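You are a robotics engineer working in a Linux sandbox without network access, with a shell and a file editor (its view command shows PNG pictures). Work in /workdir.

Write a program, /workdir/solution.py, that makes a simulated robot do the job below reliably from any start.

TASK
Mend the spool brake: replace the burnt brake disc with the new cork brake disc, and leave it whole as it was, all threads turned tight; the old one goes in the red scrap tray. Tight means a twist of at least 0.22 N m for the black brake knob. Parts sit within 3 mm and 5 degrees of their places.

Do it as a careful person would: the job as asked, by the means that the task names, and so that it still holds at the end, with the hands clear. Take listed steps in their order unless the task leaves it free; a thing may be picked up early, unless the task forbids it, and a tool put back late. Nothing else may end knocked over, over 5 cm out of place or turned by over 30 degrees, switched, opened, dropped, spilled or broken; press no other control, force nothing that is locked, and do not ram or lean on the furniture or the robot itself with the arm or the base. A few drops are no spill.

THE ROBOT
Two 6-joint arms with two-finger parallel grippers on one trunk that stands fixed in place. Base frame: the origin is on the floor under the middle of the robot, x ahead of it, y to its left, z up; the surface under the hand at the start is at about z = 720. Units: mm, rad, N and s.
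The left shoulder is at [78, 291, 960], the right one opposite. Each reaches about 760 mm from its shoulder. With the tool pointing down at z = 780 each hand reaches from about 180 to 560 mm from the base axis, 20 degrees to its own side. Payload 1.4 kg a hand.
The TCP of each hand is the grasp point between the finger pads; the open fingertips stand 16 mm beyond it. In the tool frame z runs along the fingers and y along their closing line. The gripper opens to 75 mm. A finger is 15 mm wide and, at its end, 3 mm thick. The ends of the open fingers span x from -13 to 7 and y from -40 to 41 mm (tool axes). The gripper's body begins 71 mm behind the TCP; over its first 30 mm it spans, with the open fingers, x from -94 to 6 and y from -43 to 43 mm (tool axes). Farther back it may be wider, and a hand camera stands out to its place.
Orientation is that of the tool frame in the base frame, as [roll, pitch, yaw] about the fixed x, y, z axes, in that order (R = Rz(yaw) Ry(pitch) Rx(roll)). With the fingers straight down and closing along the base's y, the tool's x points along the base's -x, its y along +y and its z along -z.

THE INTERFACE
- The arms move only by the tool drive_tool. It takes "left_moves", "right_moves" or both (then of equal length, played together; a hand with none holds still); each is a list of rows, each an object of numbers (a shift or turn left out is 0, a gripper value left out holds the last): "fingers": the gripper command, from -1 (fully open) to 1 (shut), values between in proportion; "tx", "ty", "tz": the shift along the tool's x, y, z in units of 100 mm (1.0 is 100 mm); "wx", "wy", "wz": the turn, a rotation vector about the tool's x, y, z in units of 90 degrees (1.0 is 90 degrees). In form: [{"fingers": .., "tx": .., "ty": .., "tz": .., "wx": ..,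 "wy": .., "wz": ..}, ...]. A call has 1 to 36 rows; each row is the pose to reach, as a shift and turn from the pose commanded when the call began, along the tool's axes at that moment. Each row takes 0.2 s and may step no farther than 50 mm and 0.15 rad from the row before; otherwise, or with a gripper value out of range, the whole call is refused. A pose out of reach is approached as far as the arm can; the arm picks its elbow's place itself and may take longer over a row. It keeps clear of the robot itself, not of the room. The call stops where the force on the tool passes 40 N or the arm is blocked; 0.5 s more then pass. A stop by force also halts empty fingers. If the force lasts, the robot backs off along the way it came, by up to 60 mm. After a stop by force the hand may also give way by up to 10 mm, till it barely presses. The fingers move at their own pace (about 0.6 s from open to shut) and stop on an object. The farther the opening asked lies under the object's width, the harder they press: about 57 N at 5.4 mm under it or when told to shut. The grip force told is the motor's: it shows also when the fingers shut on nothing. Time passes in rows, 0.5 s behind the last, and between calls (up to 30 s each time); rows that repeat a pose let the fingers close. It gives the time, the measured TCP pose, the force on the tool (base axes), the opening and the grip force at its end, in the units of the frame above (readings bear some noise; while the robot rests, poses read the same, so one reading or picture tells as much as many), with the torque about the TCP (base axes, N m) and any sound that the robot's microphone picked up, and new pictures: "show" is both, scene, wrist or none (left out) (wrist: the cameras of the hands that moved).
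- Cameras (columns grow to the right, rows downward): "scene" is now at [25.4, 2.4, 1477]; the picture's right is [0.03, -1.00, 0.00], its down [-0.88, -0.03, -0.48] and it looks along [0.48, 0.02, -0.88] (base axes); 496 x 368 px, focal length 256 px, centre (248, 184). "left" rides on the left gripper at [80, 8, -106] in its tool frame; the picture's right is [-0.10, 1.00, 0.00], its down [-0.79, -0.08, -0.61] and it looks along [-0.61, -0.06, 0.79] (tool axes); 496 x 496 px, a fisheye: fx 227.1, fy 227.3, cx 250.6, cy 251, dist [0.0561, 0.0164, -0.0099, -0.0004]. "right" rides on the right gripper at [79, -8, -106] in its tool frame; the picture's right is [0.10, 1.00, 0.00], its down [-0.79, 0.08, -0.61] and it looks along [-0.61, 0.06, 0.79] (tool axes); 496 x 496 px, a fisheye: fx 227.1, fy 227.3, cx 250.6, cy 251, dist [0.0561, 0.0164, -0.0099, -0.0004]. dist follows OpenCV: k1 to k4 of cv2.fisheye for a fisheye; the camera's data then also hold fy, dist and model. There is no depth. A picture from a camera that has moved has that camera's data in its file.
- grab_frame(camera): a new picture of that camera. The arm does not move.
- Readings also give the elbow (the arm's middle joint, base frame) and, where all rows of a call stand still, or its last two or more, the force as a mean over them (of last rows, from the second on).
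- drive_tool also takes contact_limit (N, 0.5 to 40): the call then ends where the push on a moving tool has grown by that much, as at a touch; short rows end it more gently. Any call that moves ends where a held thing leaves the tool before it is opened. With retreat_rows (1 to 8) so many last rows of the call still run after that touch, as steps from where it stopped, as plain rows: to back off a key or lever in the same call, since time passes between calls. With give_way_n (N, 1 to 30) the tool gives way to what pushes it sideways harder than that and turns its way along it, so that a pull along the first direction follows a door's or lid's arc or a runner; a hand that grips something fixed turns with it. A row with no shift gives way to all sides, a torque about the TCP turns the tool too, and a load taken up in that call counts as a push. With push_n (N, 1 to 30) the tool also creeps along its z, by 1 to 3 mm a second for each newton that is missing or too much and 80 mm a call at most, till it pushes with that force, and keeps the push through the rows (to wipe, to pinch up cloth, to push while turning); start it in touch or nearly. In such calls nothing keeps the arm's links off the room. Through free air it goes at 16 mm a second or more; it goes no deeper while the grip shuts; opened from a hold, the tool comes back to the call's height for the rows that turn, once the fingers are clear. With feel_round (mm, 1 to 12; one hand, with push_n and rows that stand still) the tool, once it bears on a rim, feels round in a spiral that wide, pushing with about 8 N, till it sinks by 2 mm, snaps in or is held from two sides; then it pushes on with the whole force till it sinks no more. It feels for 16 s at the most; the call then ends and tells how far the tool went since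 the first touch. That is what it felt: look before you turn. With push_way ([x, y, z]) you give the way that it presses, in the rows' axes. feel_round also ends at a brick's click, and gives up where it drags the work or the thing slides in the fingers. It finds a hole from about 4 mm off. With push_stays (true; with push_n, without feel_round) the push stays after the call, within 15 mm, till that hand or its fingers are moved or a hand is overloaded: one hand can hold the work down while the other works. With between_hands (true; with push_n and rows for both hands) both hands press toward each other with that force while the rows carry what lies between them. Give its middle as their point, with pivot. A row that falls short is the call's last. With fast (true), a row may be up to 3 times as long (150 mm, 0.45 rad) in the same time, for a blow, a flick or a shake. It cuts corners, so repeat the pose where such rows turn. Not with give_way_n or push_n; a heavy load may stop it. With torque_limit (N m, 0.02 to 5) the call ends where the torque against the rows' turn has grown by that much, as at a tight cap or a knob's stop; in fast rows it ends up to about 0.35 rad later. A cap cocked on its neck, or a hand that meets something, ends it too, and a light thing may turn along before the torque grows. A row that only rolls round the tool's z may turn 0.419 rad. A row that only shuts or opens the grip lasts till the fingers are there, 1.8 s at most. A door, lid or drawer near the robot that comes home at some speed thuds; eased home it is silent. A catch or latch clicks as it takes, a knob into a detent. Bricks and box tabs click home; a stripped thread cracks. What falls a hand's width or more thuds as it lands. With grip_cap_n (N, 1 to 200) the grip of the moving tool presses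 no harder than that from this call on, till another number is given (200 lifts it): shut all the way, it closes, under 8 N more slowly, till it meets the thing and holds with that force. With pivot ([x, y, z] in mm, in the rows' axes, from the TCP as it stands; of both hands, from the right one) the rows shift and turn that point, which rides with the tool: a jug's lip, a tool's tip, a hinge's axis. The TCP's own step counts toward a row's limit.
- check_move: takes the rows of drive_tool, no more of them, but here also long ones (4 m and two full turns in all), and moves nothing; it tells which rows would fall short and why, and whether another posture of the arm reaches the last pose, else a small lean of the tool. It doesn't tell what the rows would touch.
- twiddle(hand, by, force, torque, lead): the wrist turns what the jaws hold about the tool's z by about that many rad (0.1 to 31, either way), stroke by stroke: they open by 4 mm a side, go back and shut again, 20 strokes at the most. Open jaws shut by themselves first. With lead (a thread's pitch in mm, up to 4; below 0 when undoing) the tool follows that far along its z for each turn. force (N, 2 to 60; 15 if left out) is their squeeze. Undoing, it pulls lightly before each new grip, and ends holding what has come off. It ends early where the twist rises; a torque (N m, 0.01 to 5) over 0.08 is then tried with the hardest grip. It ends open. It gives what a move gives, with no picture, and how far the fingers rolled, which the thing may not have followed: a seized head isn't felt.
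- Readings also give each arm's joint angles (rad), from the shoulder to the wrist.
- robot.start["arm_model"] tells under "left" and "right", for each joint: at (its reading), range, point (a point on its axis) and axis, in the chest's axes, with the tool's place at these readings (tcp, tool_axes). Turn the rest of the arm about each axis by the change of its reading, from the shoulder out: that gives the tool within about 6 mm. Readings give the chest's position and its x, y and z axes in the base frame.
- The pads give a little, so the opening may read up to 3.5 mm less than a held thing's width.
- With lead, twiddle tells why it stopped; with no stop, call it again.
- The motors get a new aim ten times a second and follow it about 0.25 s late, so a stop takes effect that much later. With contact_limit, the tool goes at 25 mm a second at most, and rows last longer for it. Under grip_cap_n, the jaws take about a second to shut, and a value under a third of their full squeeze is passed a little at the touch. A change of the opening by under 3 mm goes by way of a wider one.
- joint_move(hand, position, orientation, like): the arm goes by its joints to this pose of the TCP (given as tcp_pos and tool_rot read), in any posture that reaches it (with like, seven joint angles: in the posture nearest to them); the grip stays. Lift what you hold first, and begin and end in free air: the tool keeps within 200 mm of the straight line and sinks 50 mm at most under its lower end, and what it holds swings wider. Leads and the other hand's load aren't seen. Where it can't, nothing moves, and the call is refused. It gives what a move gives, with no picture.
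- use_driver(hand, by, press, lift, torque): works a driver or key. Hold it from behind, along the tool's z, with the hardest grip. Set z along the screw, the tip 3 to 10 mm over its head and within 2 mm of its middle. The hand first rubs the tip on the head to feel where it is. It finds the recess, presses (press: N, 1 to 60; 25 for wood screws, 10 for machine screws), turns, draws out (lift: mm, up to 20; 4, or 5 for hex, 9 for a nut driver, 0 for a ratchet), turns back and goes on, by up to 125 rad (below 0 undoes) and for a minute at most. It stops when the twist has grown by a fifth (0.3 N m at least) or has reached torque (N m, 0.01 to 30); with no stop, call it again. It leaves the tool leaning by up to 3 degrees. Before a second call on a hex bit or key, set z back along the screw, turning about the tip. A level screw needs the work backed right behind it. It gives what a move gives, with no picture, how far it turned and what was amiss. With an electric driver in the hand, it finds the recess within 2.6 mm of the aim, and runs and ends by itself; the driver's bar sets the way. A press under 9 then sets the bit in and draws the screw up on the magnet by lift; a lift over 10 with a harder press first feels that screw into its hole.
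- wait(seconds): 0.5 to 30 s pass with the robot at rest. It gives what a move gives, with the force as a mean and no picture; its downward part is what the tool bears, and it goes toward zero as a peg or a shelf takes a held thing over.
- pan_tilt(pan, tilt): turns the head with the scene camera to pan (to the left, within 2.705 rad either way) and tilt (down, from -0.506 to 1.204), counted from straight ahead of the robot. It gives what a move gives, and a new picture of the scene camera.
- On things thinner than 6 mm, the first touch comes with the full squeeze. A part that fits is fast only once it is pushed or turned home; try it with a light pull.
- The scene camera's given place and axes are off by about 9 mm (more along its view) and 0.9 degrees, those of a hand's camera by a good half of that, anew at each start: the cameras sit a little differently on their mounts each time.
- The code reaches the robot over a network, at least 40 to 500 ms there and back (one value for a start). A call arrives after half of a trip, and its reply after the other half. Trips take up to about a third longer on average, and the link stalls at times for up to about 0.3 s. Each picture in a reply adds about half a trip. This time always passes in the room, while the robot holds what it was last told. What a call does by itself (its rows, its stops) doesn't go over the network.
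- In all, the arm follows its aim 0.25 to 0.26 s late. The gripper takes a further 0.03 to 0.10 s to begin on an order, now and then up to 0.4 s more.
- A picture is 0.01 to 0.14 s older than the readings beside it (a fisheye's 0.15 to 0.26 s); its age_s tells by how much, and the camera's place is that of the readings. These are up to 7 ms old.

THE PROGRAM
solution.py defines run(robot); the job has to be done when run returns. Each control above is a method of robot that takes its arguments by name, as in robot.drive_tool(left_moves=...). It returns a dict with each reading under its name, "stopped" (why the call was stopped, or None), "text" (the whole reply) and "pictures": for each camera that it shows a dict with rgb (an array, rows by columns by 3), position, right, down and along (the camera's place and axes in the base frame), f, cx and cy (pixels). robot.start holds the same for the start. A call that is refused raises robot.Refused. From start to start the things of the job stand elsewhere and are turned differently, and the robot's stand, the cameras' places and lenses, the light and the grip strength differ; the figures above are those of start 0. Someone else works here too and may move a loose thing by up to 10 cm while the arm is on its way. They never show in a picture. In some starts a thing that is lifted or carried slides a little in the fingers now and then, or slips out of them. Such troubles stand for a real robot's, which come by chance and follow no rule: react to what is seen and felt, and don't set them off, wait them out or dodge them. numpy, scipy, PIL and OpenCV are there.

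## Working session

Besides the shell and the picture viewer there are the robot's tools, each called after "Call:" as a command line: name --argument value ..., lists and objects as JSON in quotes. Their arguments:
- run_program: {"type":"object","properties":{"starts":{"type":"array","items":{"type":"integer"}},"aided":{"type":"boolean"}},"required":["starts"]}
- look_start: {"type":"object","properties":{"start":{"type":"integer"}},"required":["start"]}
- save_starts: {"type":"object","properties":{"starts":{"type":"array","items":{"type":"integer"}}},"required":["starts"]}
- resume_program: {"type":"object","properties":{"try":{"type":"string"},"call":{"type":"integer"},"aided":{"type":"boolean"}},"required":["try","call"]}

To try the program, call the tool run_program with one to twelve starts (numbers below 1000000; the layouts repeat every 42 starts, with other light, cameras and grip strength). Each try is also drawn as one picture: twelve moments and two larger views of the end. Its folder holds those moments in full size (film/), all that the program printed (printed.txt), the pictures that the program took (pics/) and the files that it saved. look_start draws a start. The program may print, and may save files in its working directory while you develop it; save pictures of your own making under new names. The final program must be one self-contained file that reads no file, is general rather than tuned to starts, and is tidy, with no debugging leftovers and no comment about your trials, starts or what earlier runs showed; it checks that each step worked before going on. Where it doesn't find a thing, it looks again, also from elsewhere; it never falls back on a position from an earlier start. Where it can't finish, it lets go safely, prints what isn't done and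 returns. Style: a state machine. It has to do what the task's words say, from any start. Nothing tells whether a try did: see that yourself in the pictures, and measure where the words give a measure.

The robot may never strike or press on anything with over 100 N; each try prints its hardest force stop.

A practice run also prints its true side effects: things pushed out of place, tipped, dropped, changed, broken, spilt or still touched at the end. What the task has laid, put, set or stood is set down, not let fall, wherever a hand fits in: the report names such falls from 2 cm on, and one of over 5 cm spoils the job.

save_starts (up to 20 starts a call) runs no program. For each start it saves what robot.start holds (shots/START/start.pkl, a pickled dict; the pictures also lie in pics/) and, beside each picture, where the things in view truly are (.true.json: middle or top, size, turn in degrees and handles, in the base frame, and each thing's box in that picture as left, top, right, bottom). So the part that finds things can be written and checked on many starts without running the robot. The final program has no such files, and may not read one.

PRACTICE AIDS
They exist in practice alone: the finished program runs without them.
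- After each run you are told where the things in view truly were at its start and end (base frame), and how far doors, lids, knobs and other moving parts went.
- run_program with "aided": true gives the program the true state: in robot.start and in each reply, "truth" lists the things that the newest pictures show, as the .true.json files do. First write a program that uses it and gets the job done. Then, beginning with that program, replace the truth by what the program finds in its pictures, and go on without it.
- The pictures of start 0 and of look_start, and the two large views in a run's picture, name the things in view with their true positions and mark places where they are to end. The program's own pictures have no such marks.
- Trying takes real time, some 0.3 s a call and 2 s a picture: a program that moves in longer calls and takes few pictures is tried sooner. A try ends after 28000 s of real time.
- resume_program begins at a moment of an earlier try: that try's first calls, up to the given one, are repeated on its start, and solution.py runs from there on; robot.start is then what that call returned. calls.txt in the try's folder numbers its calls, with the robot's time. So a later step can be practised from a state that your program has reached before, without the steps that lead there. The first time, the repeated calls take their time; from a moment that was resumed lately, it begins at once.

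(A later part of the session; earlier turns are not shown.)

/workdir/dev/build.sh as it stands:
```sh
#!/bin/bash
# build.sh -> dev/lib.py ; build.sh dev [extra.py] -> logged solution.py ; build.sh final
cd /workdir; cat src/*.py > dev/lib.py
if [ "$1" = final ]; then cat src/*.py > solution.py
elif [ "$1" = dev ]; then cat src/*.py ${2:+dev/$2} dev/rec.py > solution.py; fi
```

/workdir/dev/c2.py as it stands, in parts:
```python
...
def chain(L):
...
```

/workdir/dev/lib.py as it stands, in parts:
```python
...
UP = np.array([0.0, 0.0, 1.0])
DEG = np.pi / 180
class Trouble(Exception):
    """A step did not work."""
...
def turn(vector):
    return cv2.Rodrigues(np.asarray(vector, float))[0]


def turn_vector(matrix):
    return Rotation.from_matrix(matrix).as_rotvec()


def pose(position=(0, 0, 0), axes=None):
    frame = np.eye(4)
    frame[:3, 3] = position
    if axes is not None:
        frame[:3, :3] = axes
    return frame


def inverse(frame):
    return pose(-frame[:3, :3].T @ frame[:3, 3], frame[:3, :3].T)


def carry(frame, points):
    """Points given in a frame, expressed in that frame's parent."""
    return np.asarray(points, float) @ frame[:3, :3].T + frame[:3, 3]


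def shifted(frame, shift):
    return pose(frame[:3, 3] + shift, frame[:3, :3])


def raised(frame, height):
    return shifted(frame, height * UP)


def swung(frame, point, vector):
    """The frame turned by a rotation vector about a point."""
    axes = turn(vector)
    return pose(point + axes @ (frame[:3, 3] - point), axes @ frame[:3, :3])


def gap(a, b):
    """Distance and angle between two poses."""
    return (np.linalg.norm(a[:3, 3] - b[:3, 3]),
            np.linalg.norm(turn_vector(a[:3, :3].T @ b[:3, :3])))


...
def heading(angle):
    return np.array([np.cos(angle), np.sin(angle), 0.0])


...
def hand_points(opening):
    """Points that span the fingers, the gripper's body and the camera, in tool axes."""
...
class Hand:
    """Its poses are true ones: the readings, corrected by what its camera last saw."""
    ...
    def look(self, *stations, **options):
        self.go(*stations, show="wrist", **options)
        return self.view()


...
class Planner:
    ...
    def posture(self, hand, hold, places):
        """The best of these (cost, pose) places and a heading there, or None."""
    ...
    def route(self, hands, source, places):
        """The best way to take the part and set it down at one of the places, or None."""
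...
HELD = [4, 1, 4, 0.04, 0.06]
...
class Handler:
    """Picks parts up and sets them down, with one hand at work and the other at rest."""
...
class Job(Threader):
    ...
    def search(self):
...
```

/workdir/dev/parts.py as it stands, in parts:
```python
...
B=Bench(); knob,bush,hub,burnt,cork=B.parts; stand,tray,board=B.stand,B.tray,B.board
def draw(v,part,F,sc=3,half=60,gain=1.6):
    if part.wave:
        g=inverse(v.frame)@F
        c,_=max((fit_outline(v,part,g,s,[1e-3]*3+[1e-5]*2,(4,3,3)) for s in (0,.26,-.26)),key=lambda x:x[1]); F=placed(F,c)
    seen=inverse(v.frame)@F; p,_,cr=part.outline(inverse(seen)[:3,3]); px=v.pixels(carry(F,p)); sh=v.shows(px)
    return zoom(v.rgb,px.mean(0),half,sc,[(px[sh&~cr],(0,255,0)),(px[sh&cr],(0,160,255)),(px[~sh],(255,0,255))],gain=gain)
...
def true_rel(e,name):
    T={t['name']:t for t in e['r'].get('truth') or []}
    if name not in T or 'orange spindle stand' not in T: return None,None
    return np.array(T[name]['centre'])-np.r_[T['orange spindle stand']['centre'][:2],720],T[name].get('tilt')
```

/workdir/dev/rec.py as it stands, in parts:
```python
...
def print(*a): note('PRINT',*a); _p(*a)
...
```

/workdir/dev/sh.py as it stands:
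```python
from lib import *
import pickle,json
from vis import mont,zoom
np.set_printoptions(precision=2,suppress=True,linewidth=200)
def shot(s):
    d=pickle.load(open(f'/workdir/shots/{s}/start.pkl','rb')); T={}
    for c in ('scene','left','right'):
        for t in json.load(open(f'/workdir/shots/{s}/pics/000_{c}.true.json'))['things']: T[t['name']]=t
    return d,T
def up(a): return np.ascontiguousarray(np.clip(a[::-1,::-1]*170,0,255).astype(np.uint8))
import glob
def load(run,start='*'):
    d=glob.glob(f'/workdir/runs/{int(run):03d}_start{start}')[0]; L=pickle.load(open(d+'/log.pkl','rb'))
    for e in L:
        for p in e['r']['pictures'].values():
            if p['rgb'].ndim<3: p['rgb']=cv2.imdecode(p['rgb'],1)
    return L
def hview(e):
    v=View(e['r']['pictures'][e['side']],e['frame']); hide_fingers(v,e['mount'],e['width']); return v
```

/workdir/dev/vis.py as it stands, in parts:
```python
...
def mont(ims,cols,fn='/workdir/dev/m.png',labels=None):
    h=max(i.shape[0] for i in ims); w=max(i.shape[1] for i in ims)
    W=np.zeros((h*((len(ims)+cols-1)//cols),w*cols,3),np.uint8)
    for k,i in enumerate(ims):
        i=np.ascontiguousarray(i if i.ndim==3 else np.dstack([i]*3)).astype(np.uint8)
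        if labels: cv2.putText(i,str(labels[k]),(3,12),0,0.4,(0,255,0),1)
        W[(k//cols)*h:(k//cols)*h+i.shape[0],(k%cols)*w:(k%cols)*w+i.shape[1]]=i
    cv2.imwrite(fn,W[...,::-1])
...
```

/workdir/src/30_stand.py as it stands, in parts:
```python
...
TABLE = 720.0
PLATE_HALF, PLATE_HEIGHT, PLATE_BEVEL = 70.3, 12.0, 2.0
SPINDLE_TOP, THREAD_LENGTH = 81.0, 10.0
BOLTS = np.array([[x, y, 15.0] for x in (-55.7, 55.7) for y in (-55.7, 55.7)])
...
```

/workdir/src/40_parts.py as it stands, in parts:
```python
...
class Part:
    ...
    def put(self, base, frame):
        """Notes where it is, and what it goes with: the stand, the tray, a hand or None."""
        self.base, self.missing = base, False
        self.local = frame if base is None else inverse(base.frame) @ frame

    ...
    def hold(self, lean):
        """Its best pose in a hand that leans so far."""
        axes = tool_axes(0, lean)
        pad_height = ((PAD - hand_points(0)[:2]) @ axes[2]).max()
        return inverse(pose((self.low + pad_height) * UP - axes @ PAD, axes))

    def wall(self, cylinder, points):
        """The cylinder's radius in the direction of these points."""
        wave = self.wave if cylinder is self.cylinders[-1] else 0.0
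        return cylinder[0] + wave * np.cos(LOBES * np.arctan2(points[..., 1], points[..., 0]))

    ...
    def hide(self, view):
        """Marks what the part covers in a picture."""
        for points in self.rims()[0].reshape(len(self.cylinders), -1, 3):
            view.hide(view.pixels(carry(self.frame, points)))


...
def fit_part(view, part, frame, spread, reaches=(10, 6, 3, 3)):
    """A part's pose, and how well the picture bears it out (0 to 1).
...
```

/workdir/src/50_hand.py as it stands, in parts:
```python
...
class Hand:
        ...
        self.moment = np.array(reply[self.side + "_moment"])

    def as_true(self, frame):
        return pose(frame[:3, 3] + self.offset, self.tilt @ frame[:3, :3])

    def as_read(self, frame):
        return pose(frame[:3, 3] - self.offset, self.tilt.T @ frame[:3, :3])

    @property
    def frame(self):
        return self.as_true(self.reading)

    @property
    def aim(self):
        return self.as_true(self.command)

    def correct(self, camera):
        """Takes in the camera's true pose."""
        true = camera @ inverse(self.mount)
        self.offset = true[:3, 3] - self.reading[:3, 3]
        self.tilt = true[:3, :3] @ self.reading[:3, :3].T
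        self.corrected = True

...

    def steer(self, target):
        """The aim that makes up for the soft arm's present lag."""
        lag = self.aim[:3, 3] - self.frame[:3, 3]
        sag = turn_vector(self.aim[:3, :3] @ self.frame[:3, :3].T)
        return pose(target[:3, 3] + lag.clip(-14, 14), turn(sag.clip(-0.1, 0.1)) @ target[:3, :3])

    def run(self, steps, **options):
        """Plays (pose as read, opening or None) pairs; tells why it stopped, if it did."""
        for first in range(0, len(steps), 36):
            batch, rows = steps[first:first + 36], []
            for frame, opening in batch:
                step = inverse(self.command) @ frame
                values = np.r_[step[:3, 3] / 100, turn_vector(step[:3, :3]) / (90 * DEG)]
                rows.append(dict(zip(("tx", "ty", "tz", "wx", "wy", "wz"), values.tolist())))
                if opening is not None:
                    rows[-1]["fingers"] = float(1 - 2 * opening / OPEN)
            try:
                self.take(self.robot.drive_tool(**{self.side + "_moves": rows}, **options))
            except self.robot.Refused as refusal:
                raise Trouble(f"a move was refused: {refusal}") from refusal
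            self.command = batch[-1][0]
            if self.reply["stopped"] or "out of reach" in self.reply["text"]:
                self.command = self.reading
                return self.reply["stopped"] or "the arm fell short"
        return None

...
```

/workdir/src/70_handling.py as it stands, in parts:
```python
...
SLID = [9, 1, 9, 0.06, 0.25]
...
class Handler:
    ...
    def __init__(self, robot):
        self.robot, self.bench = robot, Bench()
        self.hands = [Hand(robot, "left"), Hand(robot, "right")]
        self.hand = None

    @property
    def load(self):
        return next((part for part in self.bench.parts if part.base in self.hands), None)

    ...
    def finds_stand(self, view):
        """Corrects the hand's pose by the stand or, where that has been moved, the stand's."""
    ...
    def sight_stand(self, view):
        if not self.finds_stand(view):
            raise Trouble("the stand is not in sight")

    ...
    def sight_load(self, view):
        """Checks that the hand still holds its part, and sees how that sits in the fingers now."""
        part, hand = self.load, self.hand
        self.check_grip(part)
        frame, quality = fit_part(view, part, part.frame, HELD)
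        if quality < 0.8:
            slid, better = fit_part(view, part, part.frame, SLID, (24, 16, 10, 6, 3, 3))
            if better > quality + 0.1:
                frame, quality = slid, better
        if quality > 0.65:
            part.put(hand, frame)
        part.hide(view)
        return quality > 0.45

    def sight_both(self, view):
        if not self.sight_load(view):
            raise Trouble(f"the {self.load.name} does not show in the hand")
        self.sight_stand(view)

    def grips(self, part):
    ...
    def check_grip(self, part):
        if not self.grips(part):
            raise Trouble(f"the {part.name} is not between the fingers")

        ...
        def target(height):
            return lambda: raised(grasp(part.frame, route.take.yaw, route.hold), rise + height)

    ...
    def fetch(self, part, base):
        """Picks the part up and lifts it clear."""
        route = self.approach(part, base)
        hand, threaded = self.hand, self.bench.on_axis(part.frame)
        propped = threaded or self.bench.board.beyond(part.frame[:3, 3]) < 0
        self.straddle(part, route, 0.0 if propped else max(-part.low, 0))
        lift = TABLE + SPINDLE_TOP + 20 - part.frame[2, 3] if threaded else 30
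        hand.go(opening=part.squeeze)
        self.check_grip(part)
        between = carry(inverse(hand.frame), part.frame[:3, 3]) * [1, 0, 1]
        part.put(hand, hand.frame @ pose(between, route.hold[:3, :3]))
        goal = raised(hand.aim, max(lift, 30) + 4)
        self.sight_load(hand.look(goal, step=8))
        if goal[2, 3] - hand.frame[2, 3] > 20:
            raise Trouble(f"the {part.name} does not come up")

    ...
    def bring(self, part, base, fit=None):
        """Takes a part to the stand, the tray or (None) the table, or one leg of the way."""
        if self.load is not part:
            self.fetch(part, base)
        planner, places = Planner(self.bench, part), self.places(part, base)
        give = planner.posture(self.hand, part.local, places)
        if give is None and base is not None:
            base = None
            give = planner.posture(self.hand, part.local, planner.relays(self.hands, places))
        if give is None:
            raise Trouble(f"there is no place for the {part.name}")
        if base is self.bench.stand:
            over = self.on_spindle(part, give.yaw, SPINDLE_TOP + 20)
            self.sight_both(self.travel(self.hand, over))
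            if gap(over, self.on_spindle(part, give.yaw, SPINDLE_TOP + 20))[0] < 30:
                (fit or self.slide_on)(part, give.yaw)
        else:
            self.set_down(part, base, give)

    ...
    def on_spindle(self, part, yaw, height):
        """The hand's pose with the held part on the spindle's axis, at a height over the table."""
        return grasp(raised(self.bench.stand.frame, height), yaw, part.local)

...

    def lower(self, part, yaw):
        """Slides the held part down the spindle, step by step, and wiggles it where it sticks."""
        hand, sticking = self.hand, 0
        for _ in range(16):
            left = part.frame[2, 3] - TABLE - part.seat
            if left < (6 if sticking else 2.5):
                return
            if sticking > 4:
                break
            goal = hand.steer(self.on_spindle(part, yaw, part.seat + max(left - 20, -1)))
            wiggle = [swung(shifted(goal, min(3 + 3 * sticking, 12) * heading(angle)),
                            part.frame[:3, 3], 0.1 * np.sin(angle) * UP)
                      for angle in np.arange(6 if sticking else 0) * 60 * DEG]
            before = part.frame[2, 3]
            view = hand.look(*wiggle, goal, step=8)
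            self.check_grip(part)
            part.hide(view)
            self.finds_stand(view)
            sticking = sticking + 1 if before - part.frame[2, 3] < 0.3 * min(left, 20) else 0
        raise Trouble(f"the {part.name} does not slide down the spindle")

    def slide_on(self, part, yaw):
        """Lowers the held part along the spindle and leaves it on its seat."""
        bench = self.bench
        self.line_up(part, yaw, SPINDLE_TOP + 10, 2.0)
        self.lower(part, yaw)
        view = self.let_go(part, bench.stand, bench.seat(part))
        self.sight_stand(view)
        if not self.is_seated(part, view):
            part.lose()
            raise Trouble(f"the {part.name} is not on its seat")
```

```bash
cd /workdir && python3 - <<'E'
import re
p='src/70_handling.py'; s=open(p).read()
s=s.replace('''        self.hands = [Hand(robot, "left"), Hand(robot, "right")]
        self.hand = None
''','''        self.hands = [Hand(robot, "left"), Hand(robot, "right")]
        self.hand = None
        self.loose = False      # the held part has slid too far to be fitted as it is
''')
s=s.replace('''        if quality < 0.8:
            slid, better = fit_part(view, part, part.frame, SLID, (24, 16, 10, 6, 3, 3))
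            if better > quality + 0.1:
                frame, quality = slid, better
        if quality > 0.65:
            part.put(hand, frame)
        part.hide(view)
        return quality > 0.45

    def sight_both(self, view):
        if not self.sight_load(view):
            raise Trouble(f"the {self.load.name} does not show in the hand")
        self.sight_stand(view)
''','''        for drop in np.arange(0, part.height - part.low + 4, 10):
            if quality < (0.65 if drop else 0.8):
                guess = raised(part.frame, -drop)
                slid, better = fit_part(view, part, guess, SLID, (24, 16, 10, 6, 3, 3))
                if better > quality + (0.2 if drop else 0.1):
                    frame, quality = slid, better
        if quality > 0.65:
            part.put(hand, frame)
        part.hide(view)
        return quality > 0.45

    def sight_both(self, view):
        """Sees the held part and the stand, and checks that the hold will do for fitting it."""
        if not (self.sight_load(view) and self.load.is_well_held()):
            self.loose = True
            raise Trouble(f"the {self.load.name} does not sit well in the fingers")
        self.sight_stand(view)
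''')
s=s.replace('''        part.put(hand, hand.frame @ pose(between, route.hold[:3, :3]))
        goal = raised(hand.aim, max(lift, 30) + 4)
        self.sight_load(hand.look(goal, step=8))
''','''        part.put(hand, hand.frame @ pose(between, route.hold[:3, :3]))
        self.loose = False
        goal = raised(hand.aim, max(lift, 30) + 4)
        self.sight_load(hand.look(goal, step=8))
''')
s=s.replace('''        give = planner.posture(self.hand, part.local, places)
        if give is None and base is not None:
''','''        give = planner.posture(self.hand, part.local, places)
        if base is not None and (give is None or base is self.bench.stand and self.loose):
''')
open(p,'w').write(s)
p='src/40_parts.py'; s=open(p).read()
s=s.replace('''    def wall(self, cylinder, points):''','''    def is_well_held(self):
        """Whether enough of it is still between the fingertips of the hand that holds it."""
        tips = carry(inverse(self.local), hand_points(0)[:2])[:, 2].min()
        return self.height - tips > 0.3 * (self.height - self.low)

    def wall(self, cylinder, points):''')
open(p,'w').write(s)
E
dev/build.sh; cd dev; cat > g2.py <<'E'
# overlap in the logged holds
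from parts import *
import re,sys
P={p.name:p for p in B.parts}; O={}
for d in sorted(sum((glob.glob(f'/workdir/runs/{int(r):03d}_*') for r in sys.argv[1:]),[])):
    for l in open(d+'/out.txt'):
        m=re.search(r'load (.*) q([\d.]+) w [\d.]+ \[(.*?)\] (-?[\d.]+) at',l)
        if m:
            p=P[m.group(1)]; h=p.hold(float(m.group(4))*DEG); h[:3,3]=[float(x) for x in m.group(3).split()]
            tips=carry(inverse(h),hand_points(0)[:2])[:,2].min(); O.setdefault(p.name,[]).append((p.height-tips,d[-12:],l[:4]))
for k,v in O.items():
    a=np.array([x[0] for x in v]); print(k,len(a),'nominal',P[k].height-P[k].low,np.percentile(a,[0,1,5,50,95,100]),[(round(x[0],1),)+x[1:] for x in sorted(v)[:4]])
E
python3 g2.py 19 20 21 22 24 25
```

```text
knob 515 nominal 17.5 [ 2.98  3.53 16.13 18.66 22.73 27.11] [(np.float64(3.0), '025_start127', '164 '), (np.float64(3.2), '025_start127', '163 '), (np.float64(3.5), '025_start127', '166 '), (np.float64(3.5), '025_start127', '167 ')]
bush 286 nominal 8.5 [ 2.01  6.71  7.38  9.55 11.22 11.8 ] [(np.float64(2.0), '021_start119', ' 75 '), (np.float64(2.2), '021_start119', ' 74 '), (np.float64(6.5), '/019_start99', ' 72 '), (np.float64(6.7), '/019_start99', ' 73 ')]
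hub 305 nominal 24 [19.18 22.64 22.97 25.22 26.94 28.64] [(np.float64(19.2), '/019_start97', ' 87 '), (np.float64(21.4), '020_start106', ' 87 '), (np.float64(22.5), '/019_start94', ' 85 '), (np.float64(22.6), '/019_start94', ' 86 ')]
burnt disc 146 nominal 9.5 [ 4.65  5.32  8.14 10.32 13.25 18.71] [(np.float64(4.6), '021_start117', ' 93 '), (np.float64(4.7), '021_start117', ' 94 '), (np.float64(6.1), '020_start109', ' 96 '), (np.float64(6.8), '/019_start99', ' 96 ')]
cork disc 292 nominal 9.5 [ 6.47  6.55  8.13  9.7  11.03 11.97] [(np.float64(6.5), '/019_start98', '110 '), (np.float64(6.5), '020_start105', '116 '), (np.float64(6.6), '020_start105', '114 '), (np.float64(6.6), '020_start105', '115 ')]
```

```bash
cd /workdir/dev && awk '$1>=158 && $1<=175' ../runs/025_start127/out.txt | cut -c1-150; cat > g3.py <<'E'
# in-hand fit from wrong guesses
from parts import *
import re,sys
P={p.name:p for p in B.parts}
class H: pass
def newfit(e,part,guess):
    J=Handler.__new__(Handler); J.bench=B; h=H(); h.frame=e['frame']@inverse(e['mount']); h.width=e['width']; J.hands=[h]; J.hand=h
    for p in B.parts: p.base=None
    part.put(h,guess); ok=J.sight_load(hview(e)); f=part.frame.copy(); part.base=None; return ok,f
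R={}
for run,s in [(25,134),(25,127),(25,129),(25,131),(21,121),(19,93),(19,87),(20,102)]:
    L=load(run,s); d=glob.glob(f'/workdir/runs/{run:03d}_start{s}')[0]; seen=set()
    for l in open(d+'/out.txt'):
        m=re.search(r'load (.*) q([\d.]+) w [\d.]+ \[(.*?)\] (-?[\d.]+) at',l)
        if not m: continue
        i=int(l.split()[0]); e=L[i]; p=P[m.group(1)]
        if 'side' not in e or (s==134 and i>138): continue
        hand=e['frame']@inverse(e['mount']); g=e['parts'][p.name]
        ok,f=newfit(e,p,g); loc=(inverse(hand)@f)[:3,3]; old=np.array([float(x) for x in m.group(3).split()])
        if np.linalg.norm(loc-old)>1 or not ok: print(run,s,i,p.name,'q',m.group(2),ok,'old',old,'new',loc)
        if float(m.group(2))>.65 and i%2:
            for up_ in ((6,12,18,22) if p.height>20 else (4,8)):
                if up_>p.height-p.low: continue
                ok2,f2=newfit(e,p,raised(f,up_)); R.setdefault((p.name,up_),[]).append((ok2 and gap(f2,f)[0]<3, ok2 and gap(f2,f)[0]>=3))
for k,v in sorted(R.items()): print(k,len(v),'right %.2f wrong %.2f'%tuple(np.mean(v,0)))
E
time python3 g3.py
```

```text
158  527    part knob q0.91 [-108.9  -97.5   -0.7] slant 0.7 TRUE [-108, -97, 0] t0 y-164
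158  527   home miss [-0.8 -0.1 -1.1] F [ 0.6 -0.8  0.3] lag [-3.1 -0.9 -4.1]
160  531    load knob q0.88 w 41.9 [ 3.5 -0.1 26.2] 6.9 at [-112.5 -100.9   26.6] TRUE [-112, -101, 27] t1 y-164
161  535    load knob q0.63 w 41.8 [ 3.5 -0.1 26.2] 6.9 at [ -1.   -0.4 103.6] TRUE [0, 0, 90] t1 y-162
162  539    load knob q0.71 w 41.8 [ 5.7  0.2 38.8] 7.5 at [ 3.6  0.7 83.4] TRUE [4, 0, 81] t0 y-116
163  544    load knob q0.70 w 41.8 [ 5.5  0.1 39.2] 7.3 at [ 0.9 -2.1 82. ] TRUE [0, 0, 80] t0 y-160
164  548    load knob q0.74 w 41.8 [ 5.4  0.2 39.4] 7.4 at [ 0.9 -1.9 81.9] TRUE [0, 0, 80] t0 y154
166  555    load knob q0.66 w 41.8 [ 5.6  0.2 38.8] 7.1 at [-3.1 -0.9 83.9] TRUE [-2, -3, 82] t1 y-116
167  558    load knob q0.61 w 41.8 [ 5.6  0.2 38.8] 7.1 at [ 0.6  0.6 86.3] TRUE [1, 0, 84] t2 y-116
168  561    load knob q0.57 w 41.8 [ 5.6  0.2 38.8] 7.1 at [-0.5  1.3 86.8] TRUE [-1, 2, 85] t2 y-116
169  564    load knob q0.58 w 41.8 [ 5.6  0.2 38.8] 7.1 at [ 0.8 -0.2 86.8] TRUE [0, 1, 85] t2 y-116
169  564   home miss [-0.8  0.1 -1.7] F [-0.1 -0.7  0.7] lag [-1.  -0.6 -4.8]
172  571   lifts False F [-3.5 -2.9 -5.2]
174  580   lifts False F [-2.6 -3.4 -7.2]
25 134 133 hub q 0.41 True old [ 9.  -0.  30.3] new [21.79  0.49 43.5 ]
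25 134 134 hub q 0.40 True old [ 9.  -0.  30.3] new [20.39 -0.04 44.97]
25 134 138 hub q 0.22 True old [ 9.  -0.  30.3] new [20.65 -0.01 44.62]
('burnt disc', 4) 12 right 0.83 wrong 0.17
('burnt disc', 8) 12 right 0.83 wrong 0.17
('bush', 4) 20 right 1.00 wrong 0.00
('bush', 8) 20 right 1.00 wrong 0.00
('cork disc', 4) 36 right 1.00 wrong 0.00
('cork disc', 8) 36 right 0.92 wrong 0.06
('hub', 6) 19 right 1.00 wrong 0.00
('hub', 12) 19 right 1.00 wrong 0.00
('hub', 18) 19 right 1.00 wrong 0.00
('hub', 22) 19 right 1.00 wrong 0.00
('knob', 6) 31 right 0.97 wrong 0.03
('knob', 12) 31 right 0.97 wrong 0.03
real	3m23.474s
user	3m21.378s
sys	0m0.777s
```

```bash
cd /workdir/dev && cat > g4.py <<'E'
from parts import *
ims=[]
L=load(25,127); p=knob
e=L[160]; loc0=inverse(e['frame']@inverse(e['mount']))@e['parts']['knob']
for i in (160,161,162,163,167,168):
    e=L[i]; hand=e['frame']@inverse(e['mount']); v=hview(e); g=hand@loc0; out=[]
    f,q=fit_part(v,p,g,HELD); out.append((round(q,2),(inverse(hand)@f)[:3,3])); best=(q,f)
    for drop in (0,10,20):
        f,q=fit_part(v,p,raised(g,-drop),SLID,(24,16,10,6,3,3)); out.append((round(q,2),(inverse(hand)@f)[:3,3]))
        if q>best[0]: best=(q,f)
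    print(i,*out); ims.append(draw(v,p,best[1]))
mont(ims,3)
E
python3 g4.py | sed 's/np.float64//g;s/array//g'
```

```text
160 ((0.88), ([ 3.54, -0.08, 26.23])) ((0.86), ([ 3.46, -0.1 , 26.32])) ((0.88), ([ 3.47, -0.17, 26.31])) ((0.88), ([ 3.46, -0.18, 26.32]))
161 ((0.47), ([ 4.75,  0.42, 33.82])) ((0.63), ([ 5.  ,  0.22, 39.62])) ((0.63), ([ 4.97,  0.22, 39.65])) ((0.63), ([ 4.95,  0.21, 39.68]))
162 ((0.29), ([ 7.05,  0.44, 14.93])) ((0.71), ([ 5.68,  0.27, 38.84])) ((0.76), ([ 4.93,  0.26, 39.73])) ((0.72), ([ 5.65,  0.23, 38.88]))
163 ((0.4), ([ 5.24,  0.94, 28.59])) ((0.7), ([ 5.45, -0.06, 39.28])) ((0.7), ([ 5.44, -0.06, 39.3 ])) ((0.7), ([ 5.43, -0.06, 39.31]))
167 ((0.25), ([ 9.18, -0.1 , 16.43])) ((0.61), ([ 5.94,  0.13, 38.45])) ((0.61), ([ 5.82,  0.12, 38.59])) ((0.61), ([ 5.89,  0.15, 38.52]))
168 ((0.3), ([ 8.13, -0.17, 17.64])) ((0.57), ([ 5.24,  0.18, 39.21])) ((0.57), ([ 5.2 ,  0.2 , 39.27])) ((0.57), ([ 5.17,  0.21, 39.31]))
```

View /workdir/dev/m.png

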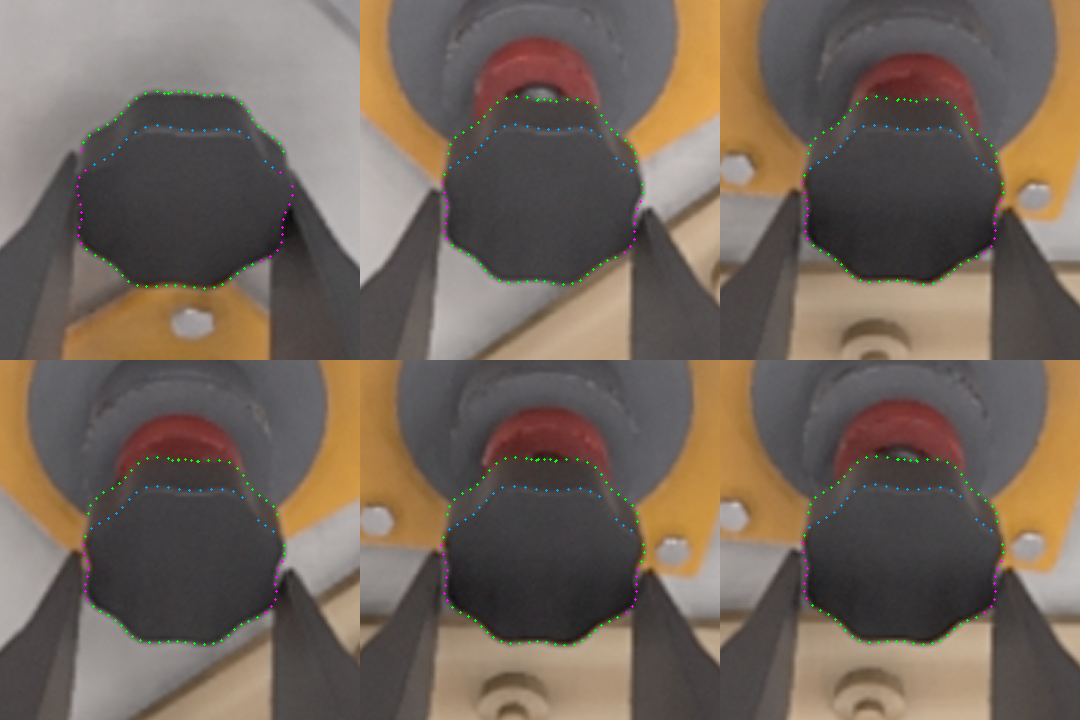

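```bash
cd /workdir && python3 - <<'E'
p='src/70_handling.py'; s=open(p).read()
old=s[s.index('        frame, quality = fit_part(view, part, part.frame, HELD)'):s.index('        part.hide(view)\n        return quality > 0.45')]
s=s.replace(old,'''        (frame, quality), enough = fit_part(view, part, part.frame, HELD), 0.65
        for drop in np.arange(0, part.height - part.low + 4, 10):
            if quality < (enough if drop else 0.8):
                guess = raised(part.frame, -drop)
                slid, better = fit_part(view, part, guess, SLID, (24, 16, 10, 6, 3, 3))
                if better > max(quality + 0.1, 0.55):
                    frame, quality, enough = slid, better, 0.55
        if quality > enough:
            part.put(hand, frame)
''')
old=s[s.index('    def lower(self, part, yaw):'):s.index('    def slide_on(')]
s=s.replace(old,'''    def lower(self, part, yaw):
        """Slides the held part down the spindle, step by step.

        At the shoulder under the thread, and wherever it sticks, it is wiggled with a light push."""
        hand, sticking, lag = self.hand, 0, self.hand.lag
        for _ in range(16):
            height = part.frame[2, 3] - TABLE
            if height - part.seat < (6 if sticking else 2.5):
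                return
            if sticking > 4:
                break
            effort = sticking + (abs(height - SHOULDER - 3) < 7)
            depth = min(height, SHOULDER + 3) - 7 - 3 * effort if effort else height - 20
            depth = max(depth, SHOULDER + 4 if height > SHOULDER + 10 else part.seat - 1)
            goal = hand.steer(self.on_spindle(part, yaw, depth), lag)
            wiggle = [swung(shifted(goal, min(2 + 2.5 * effort, 12) * heading(angle)),
                            part.frame[:3, 3], 0.1 * np.sin(angle) * UP)
                      for angle in np.arange(6 if effort else 0) * 60 * DEG]
            view = hand.look(*wiggle, goal, step=8)
            if sticking:
                self.sight_load(view)
            else:
                self.check_grip(part)
                part.hide(view)
            self.finds_stand(view)
            progress = (height + TABLE - part.frame[2, 3]) / (height - depth)
            sticking = sticking + 1 if progress < 0.45 else 0
            if progress > 0.8:
                lag = hand.lag
        raise Trouble(f"the {part.name} does not slide down the spindle")

''')
open(p,'w').write(s)
p='src/50_hand.py'; s=open(p).read()
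old=s[s.index('    def steer(self, target):'):s.index('    def run(self, steps')]
s=s.replace(old,'''    def steer(self, target, lag=None):
        """The aim that makes up for the soft arm's lag, by default its present one."""
        shift, sag = self.lag if lag is None else lag
        return pose(target[:3, 3] + shift, turn(sag) @ target[:3, :3])

''')
s=s.replace('''    def correct(self, camera):''','''    @property
    def lag(self):
        """The shift and turn by which it falls short of its aim."""
        return ((self.aim[:3, 3] - self.frame[:3, 3]).clip(-14, 14),
                turn_vector(self.aim[:3, :3] @ self.frame[:3, :3].T).clip(-0.1, 0.1))

    def correct(self, camera):''')
open(p,'w').write(s)
p='src/30_stand.py'; s=open(p).read()
s=s.replace('SPINDLE_TOP, THREAD_LENGTH = 81.0, 10.0','SPINDLE_TOP, THREAD_LENGTH, SHOULDER = 81.0, 10.0, 68.0')
open(p,'w').write(s)
E
cd dev && cat > g5.py <<'E'
# truth along every lowering, with commands
from parts import *
from c2 import chain
import re,sys
N={'bush':'red spring bush','hub':'grey spool hub','cork':'new cork brake disc'}
run=sys.argv[1]
for s in sys.argv[2:]:
    d=glob.glob(f'/workdir/runs/{int(run):03d}_start{s}')[0]; L=load(int(run),int(s)); C={c['i']:c for c in chain(L)}
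    for l in open(d+'/out.txt'):
        if 'home miss' in l: last=int(l.split()[0])
        if ' load ' in l: lean=re.findall(r'\] (-?[\d.]+) at',l)[0]
        m=re.search(r'  lower (\w+)|TROUBLE the (\w+).* does not slide',l)
        if m:
            name=m.group(1) or m.group(2); out=[]
            for i in range(last,int(l.split()[0])+1):
                r,t=true_rel(L[i],N[name]); h={'bush':6,'hub':18,'cork':3}[name]
                out.append('(%d,%d,%d t%d F%d)'%(*(r-[0,0,h]),t,np.linalg.norm(C[i]['F'])) if r is not None else '(F%d)'%np.linalg.norm(C[i]['F']))
            print(s,last,name,lean,'FAIL' if m.group(2) else '',' '.join(out))
E
```

```text
(no output)
```

```bash
cd /workdir && python3 - <<'E'
p='src/70_handling.py'; s=open(p).read()
old=s[s.index('            effort = sticking + (abs'):s.index('            goal = hand.steer(self.on_spindle(part, yaw, depth), lag)')]
s=s.replace(old,'''            effort = sticking + (-4 < height - SHOULDER <= 10)
            floor = SHOULDER + 4 if height - SHOULDER > 10 else part.seat - 1
            depth = max(height - (8 + 3 * effort if effort else 20), floor - 2 * sticking)
''')
s=s.replace("At the shoulder under the thread, and wherever it sticks, it is wiggled with a light push.","At the shoulder under the thread and wherever it sticks, it is wiggled with a light push.")
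open(p,'w').write(s)
E
dev/build.sh dev && python3 -c "import solution" && rm -f out.txt
```

```text
(no output)
```

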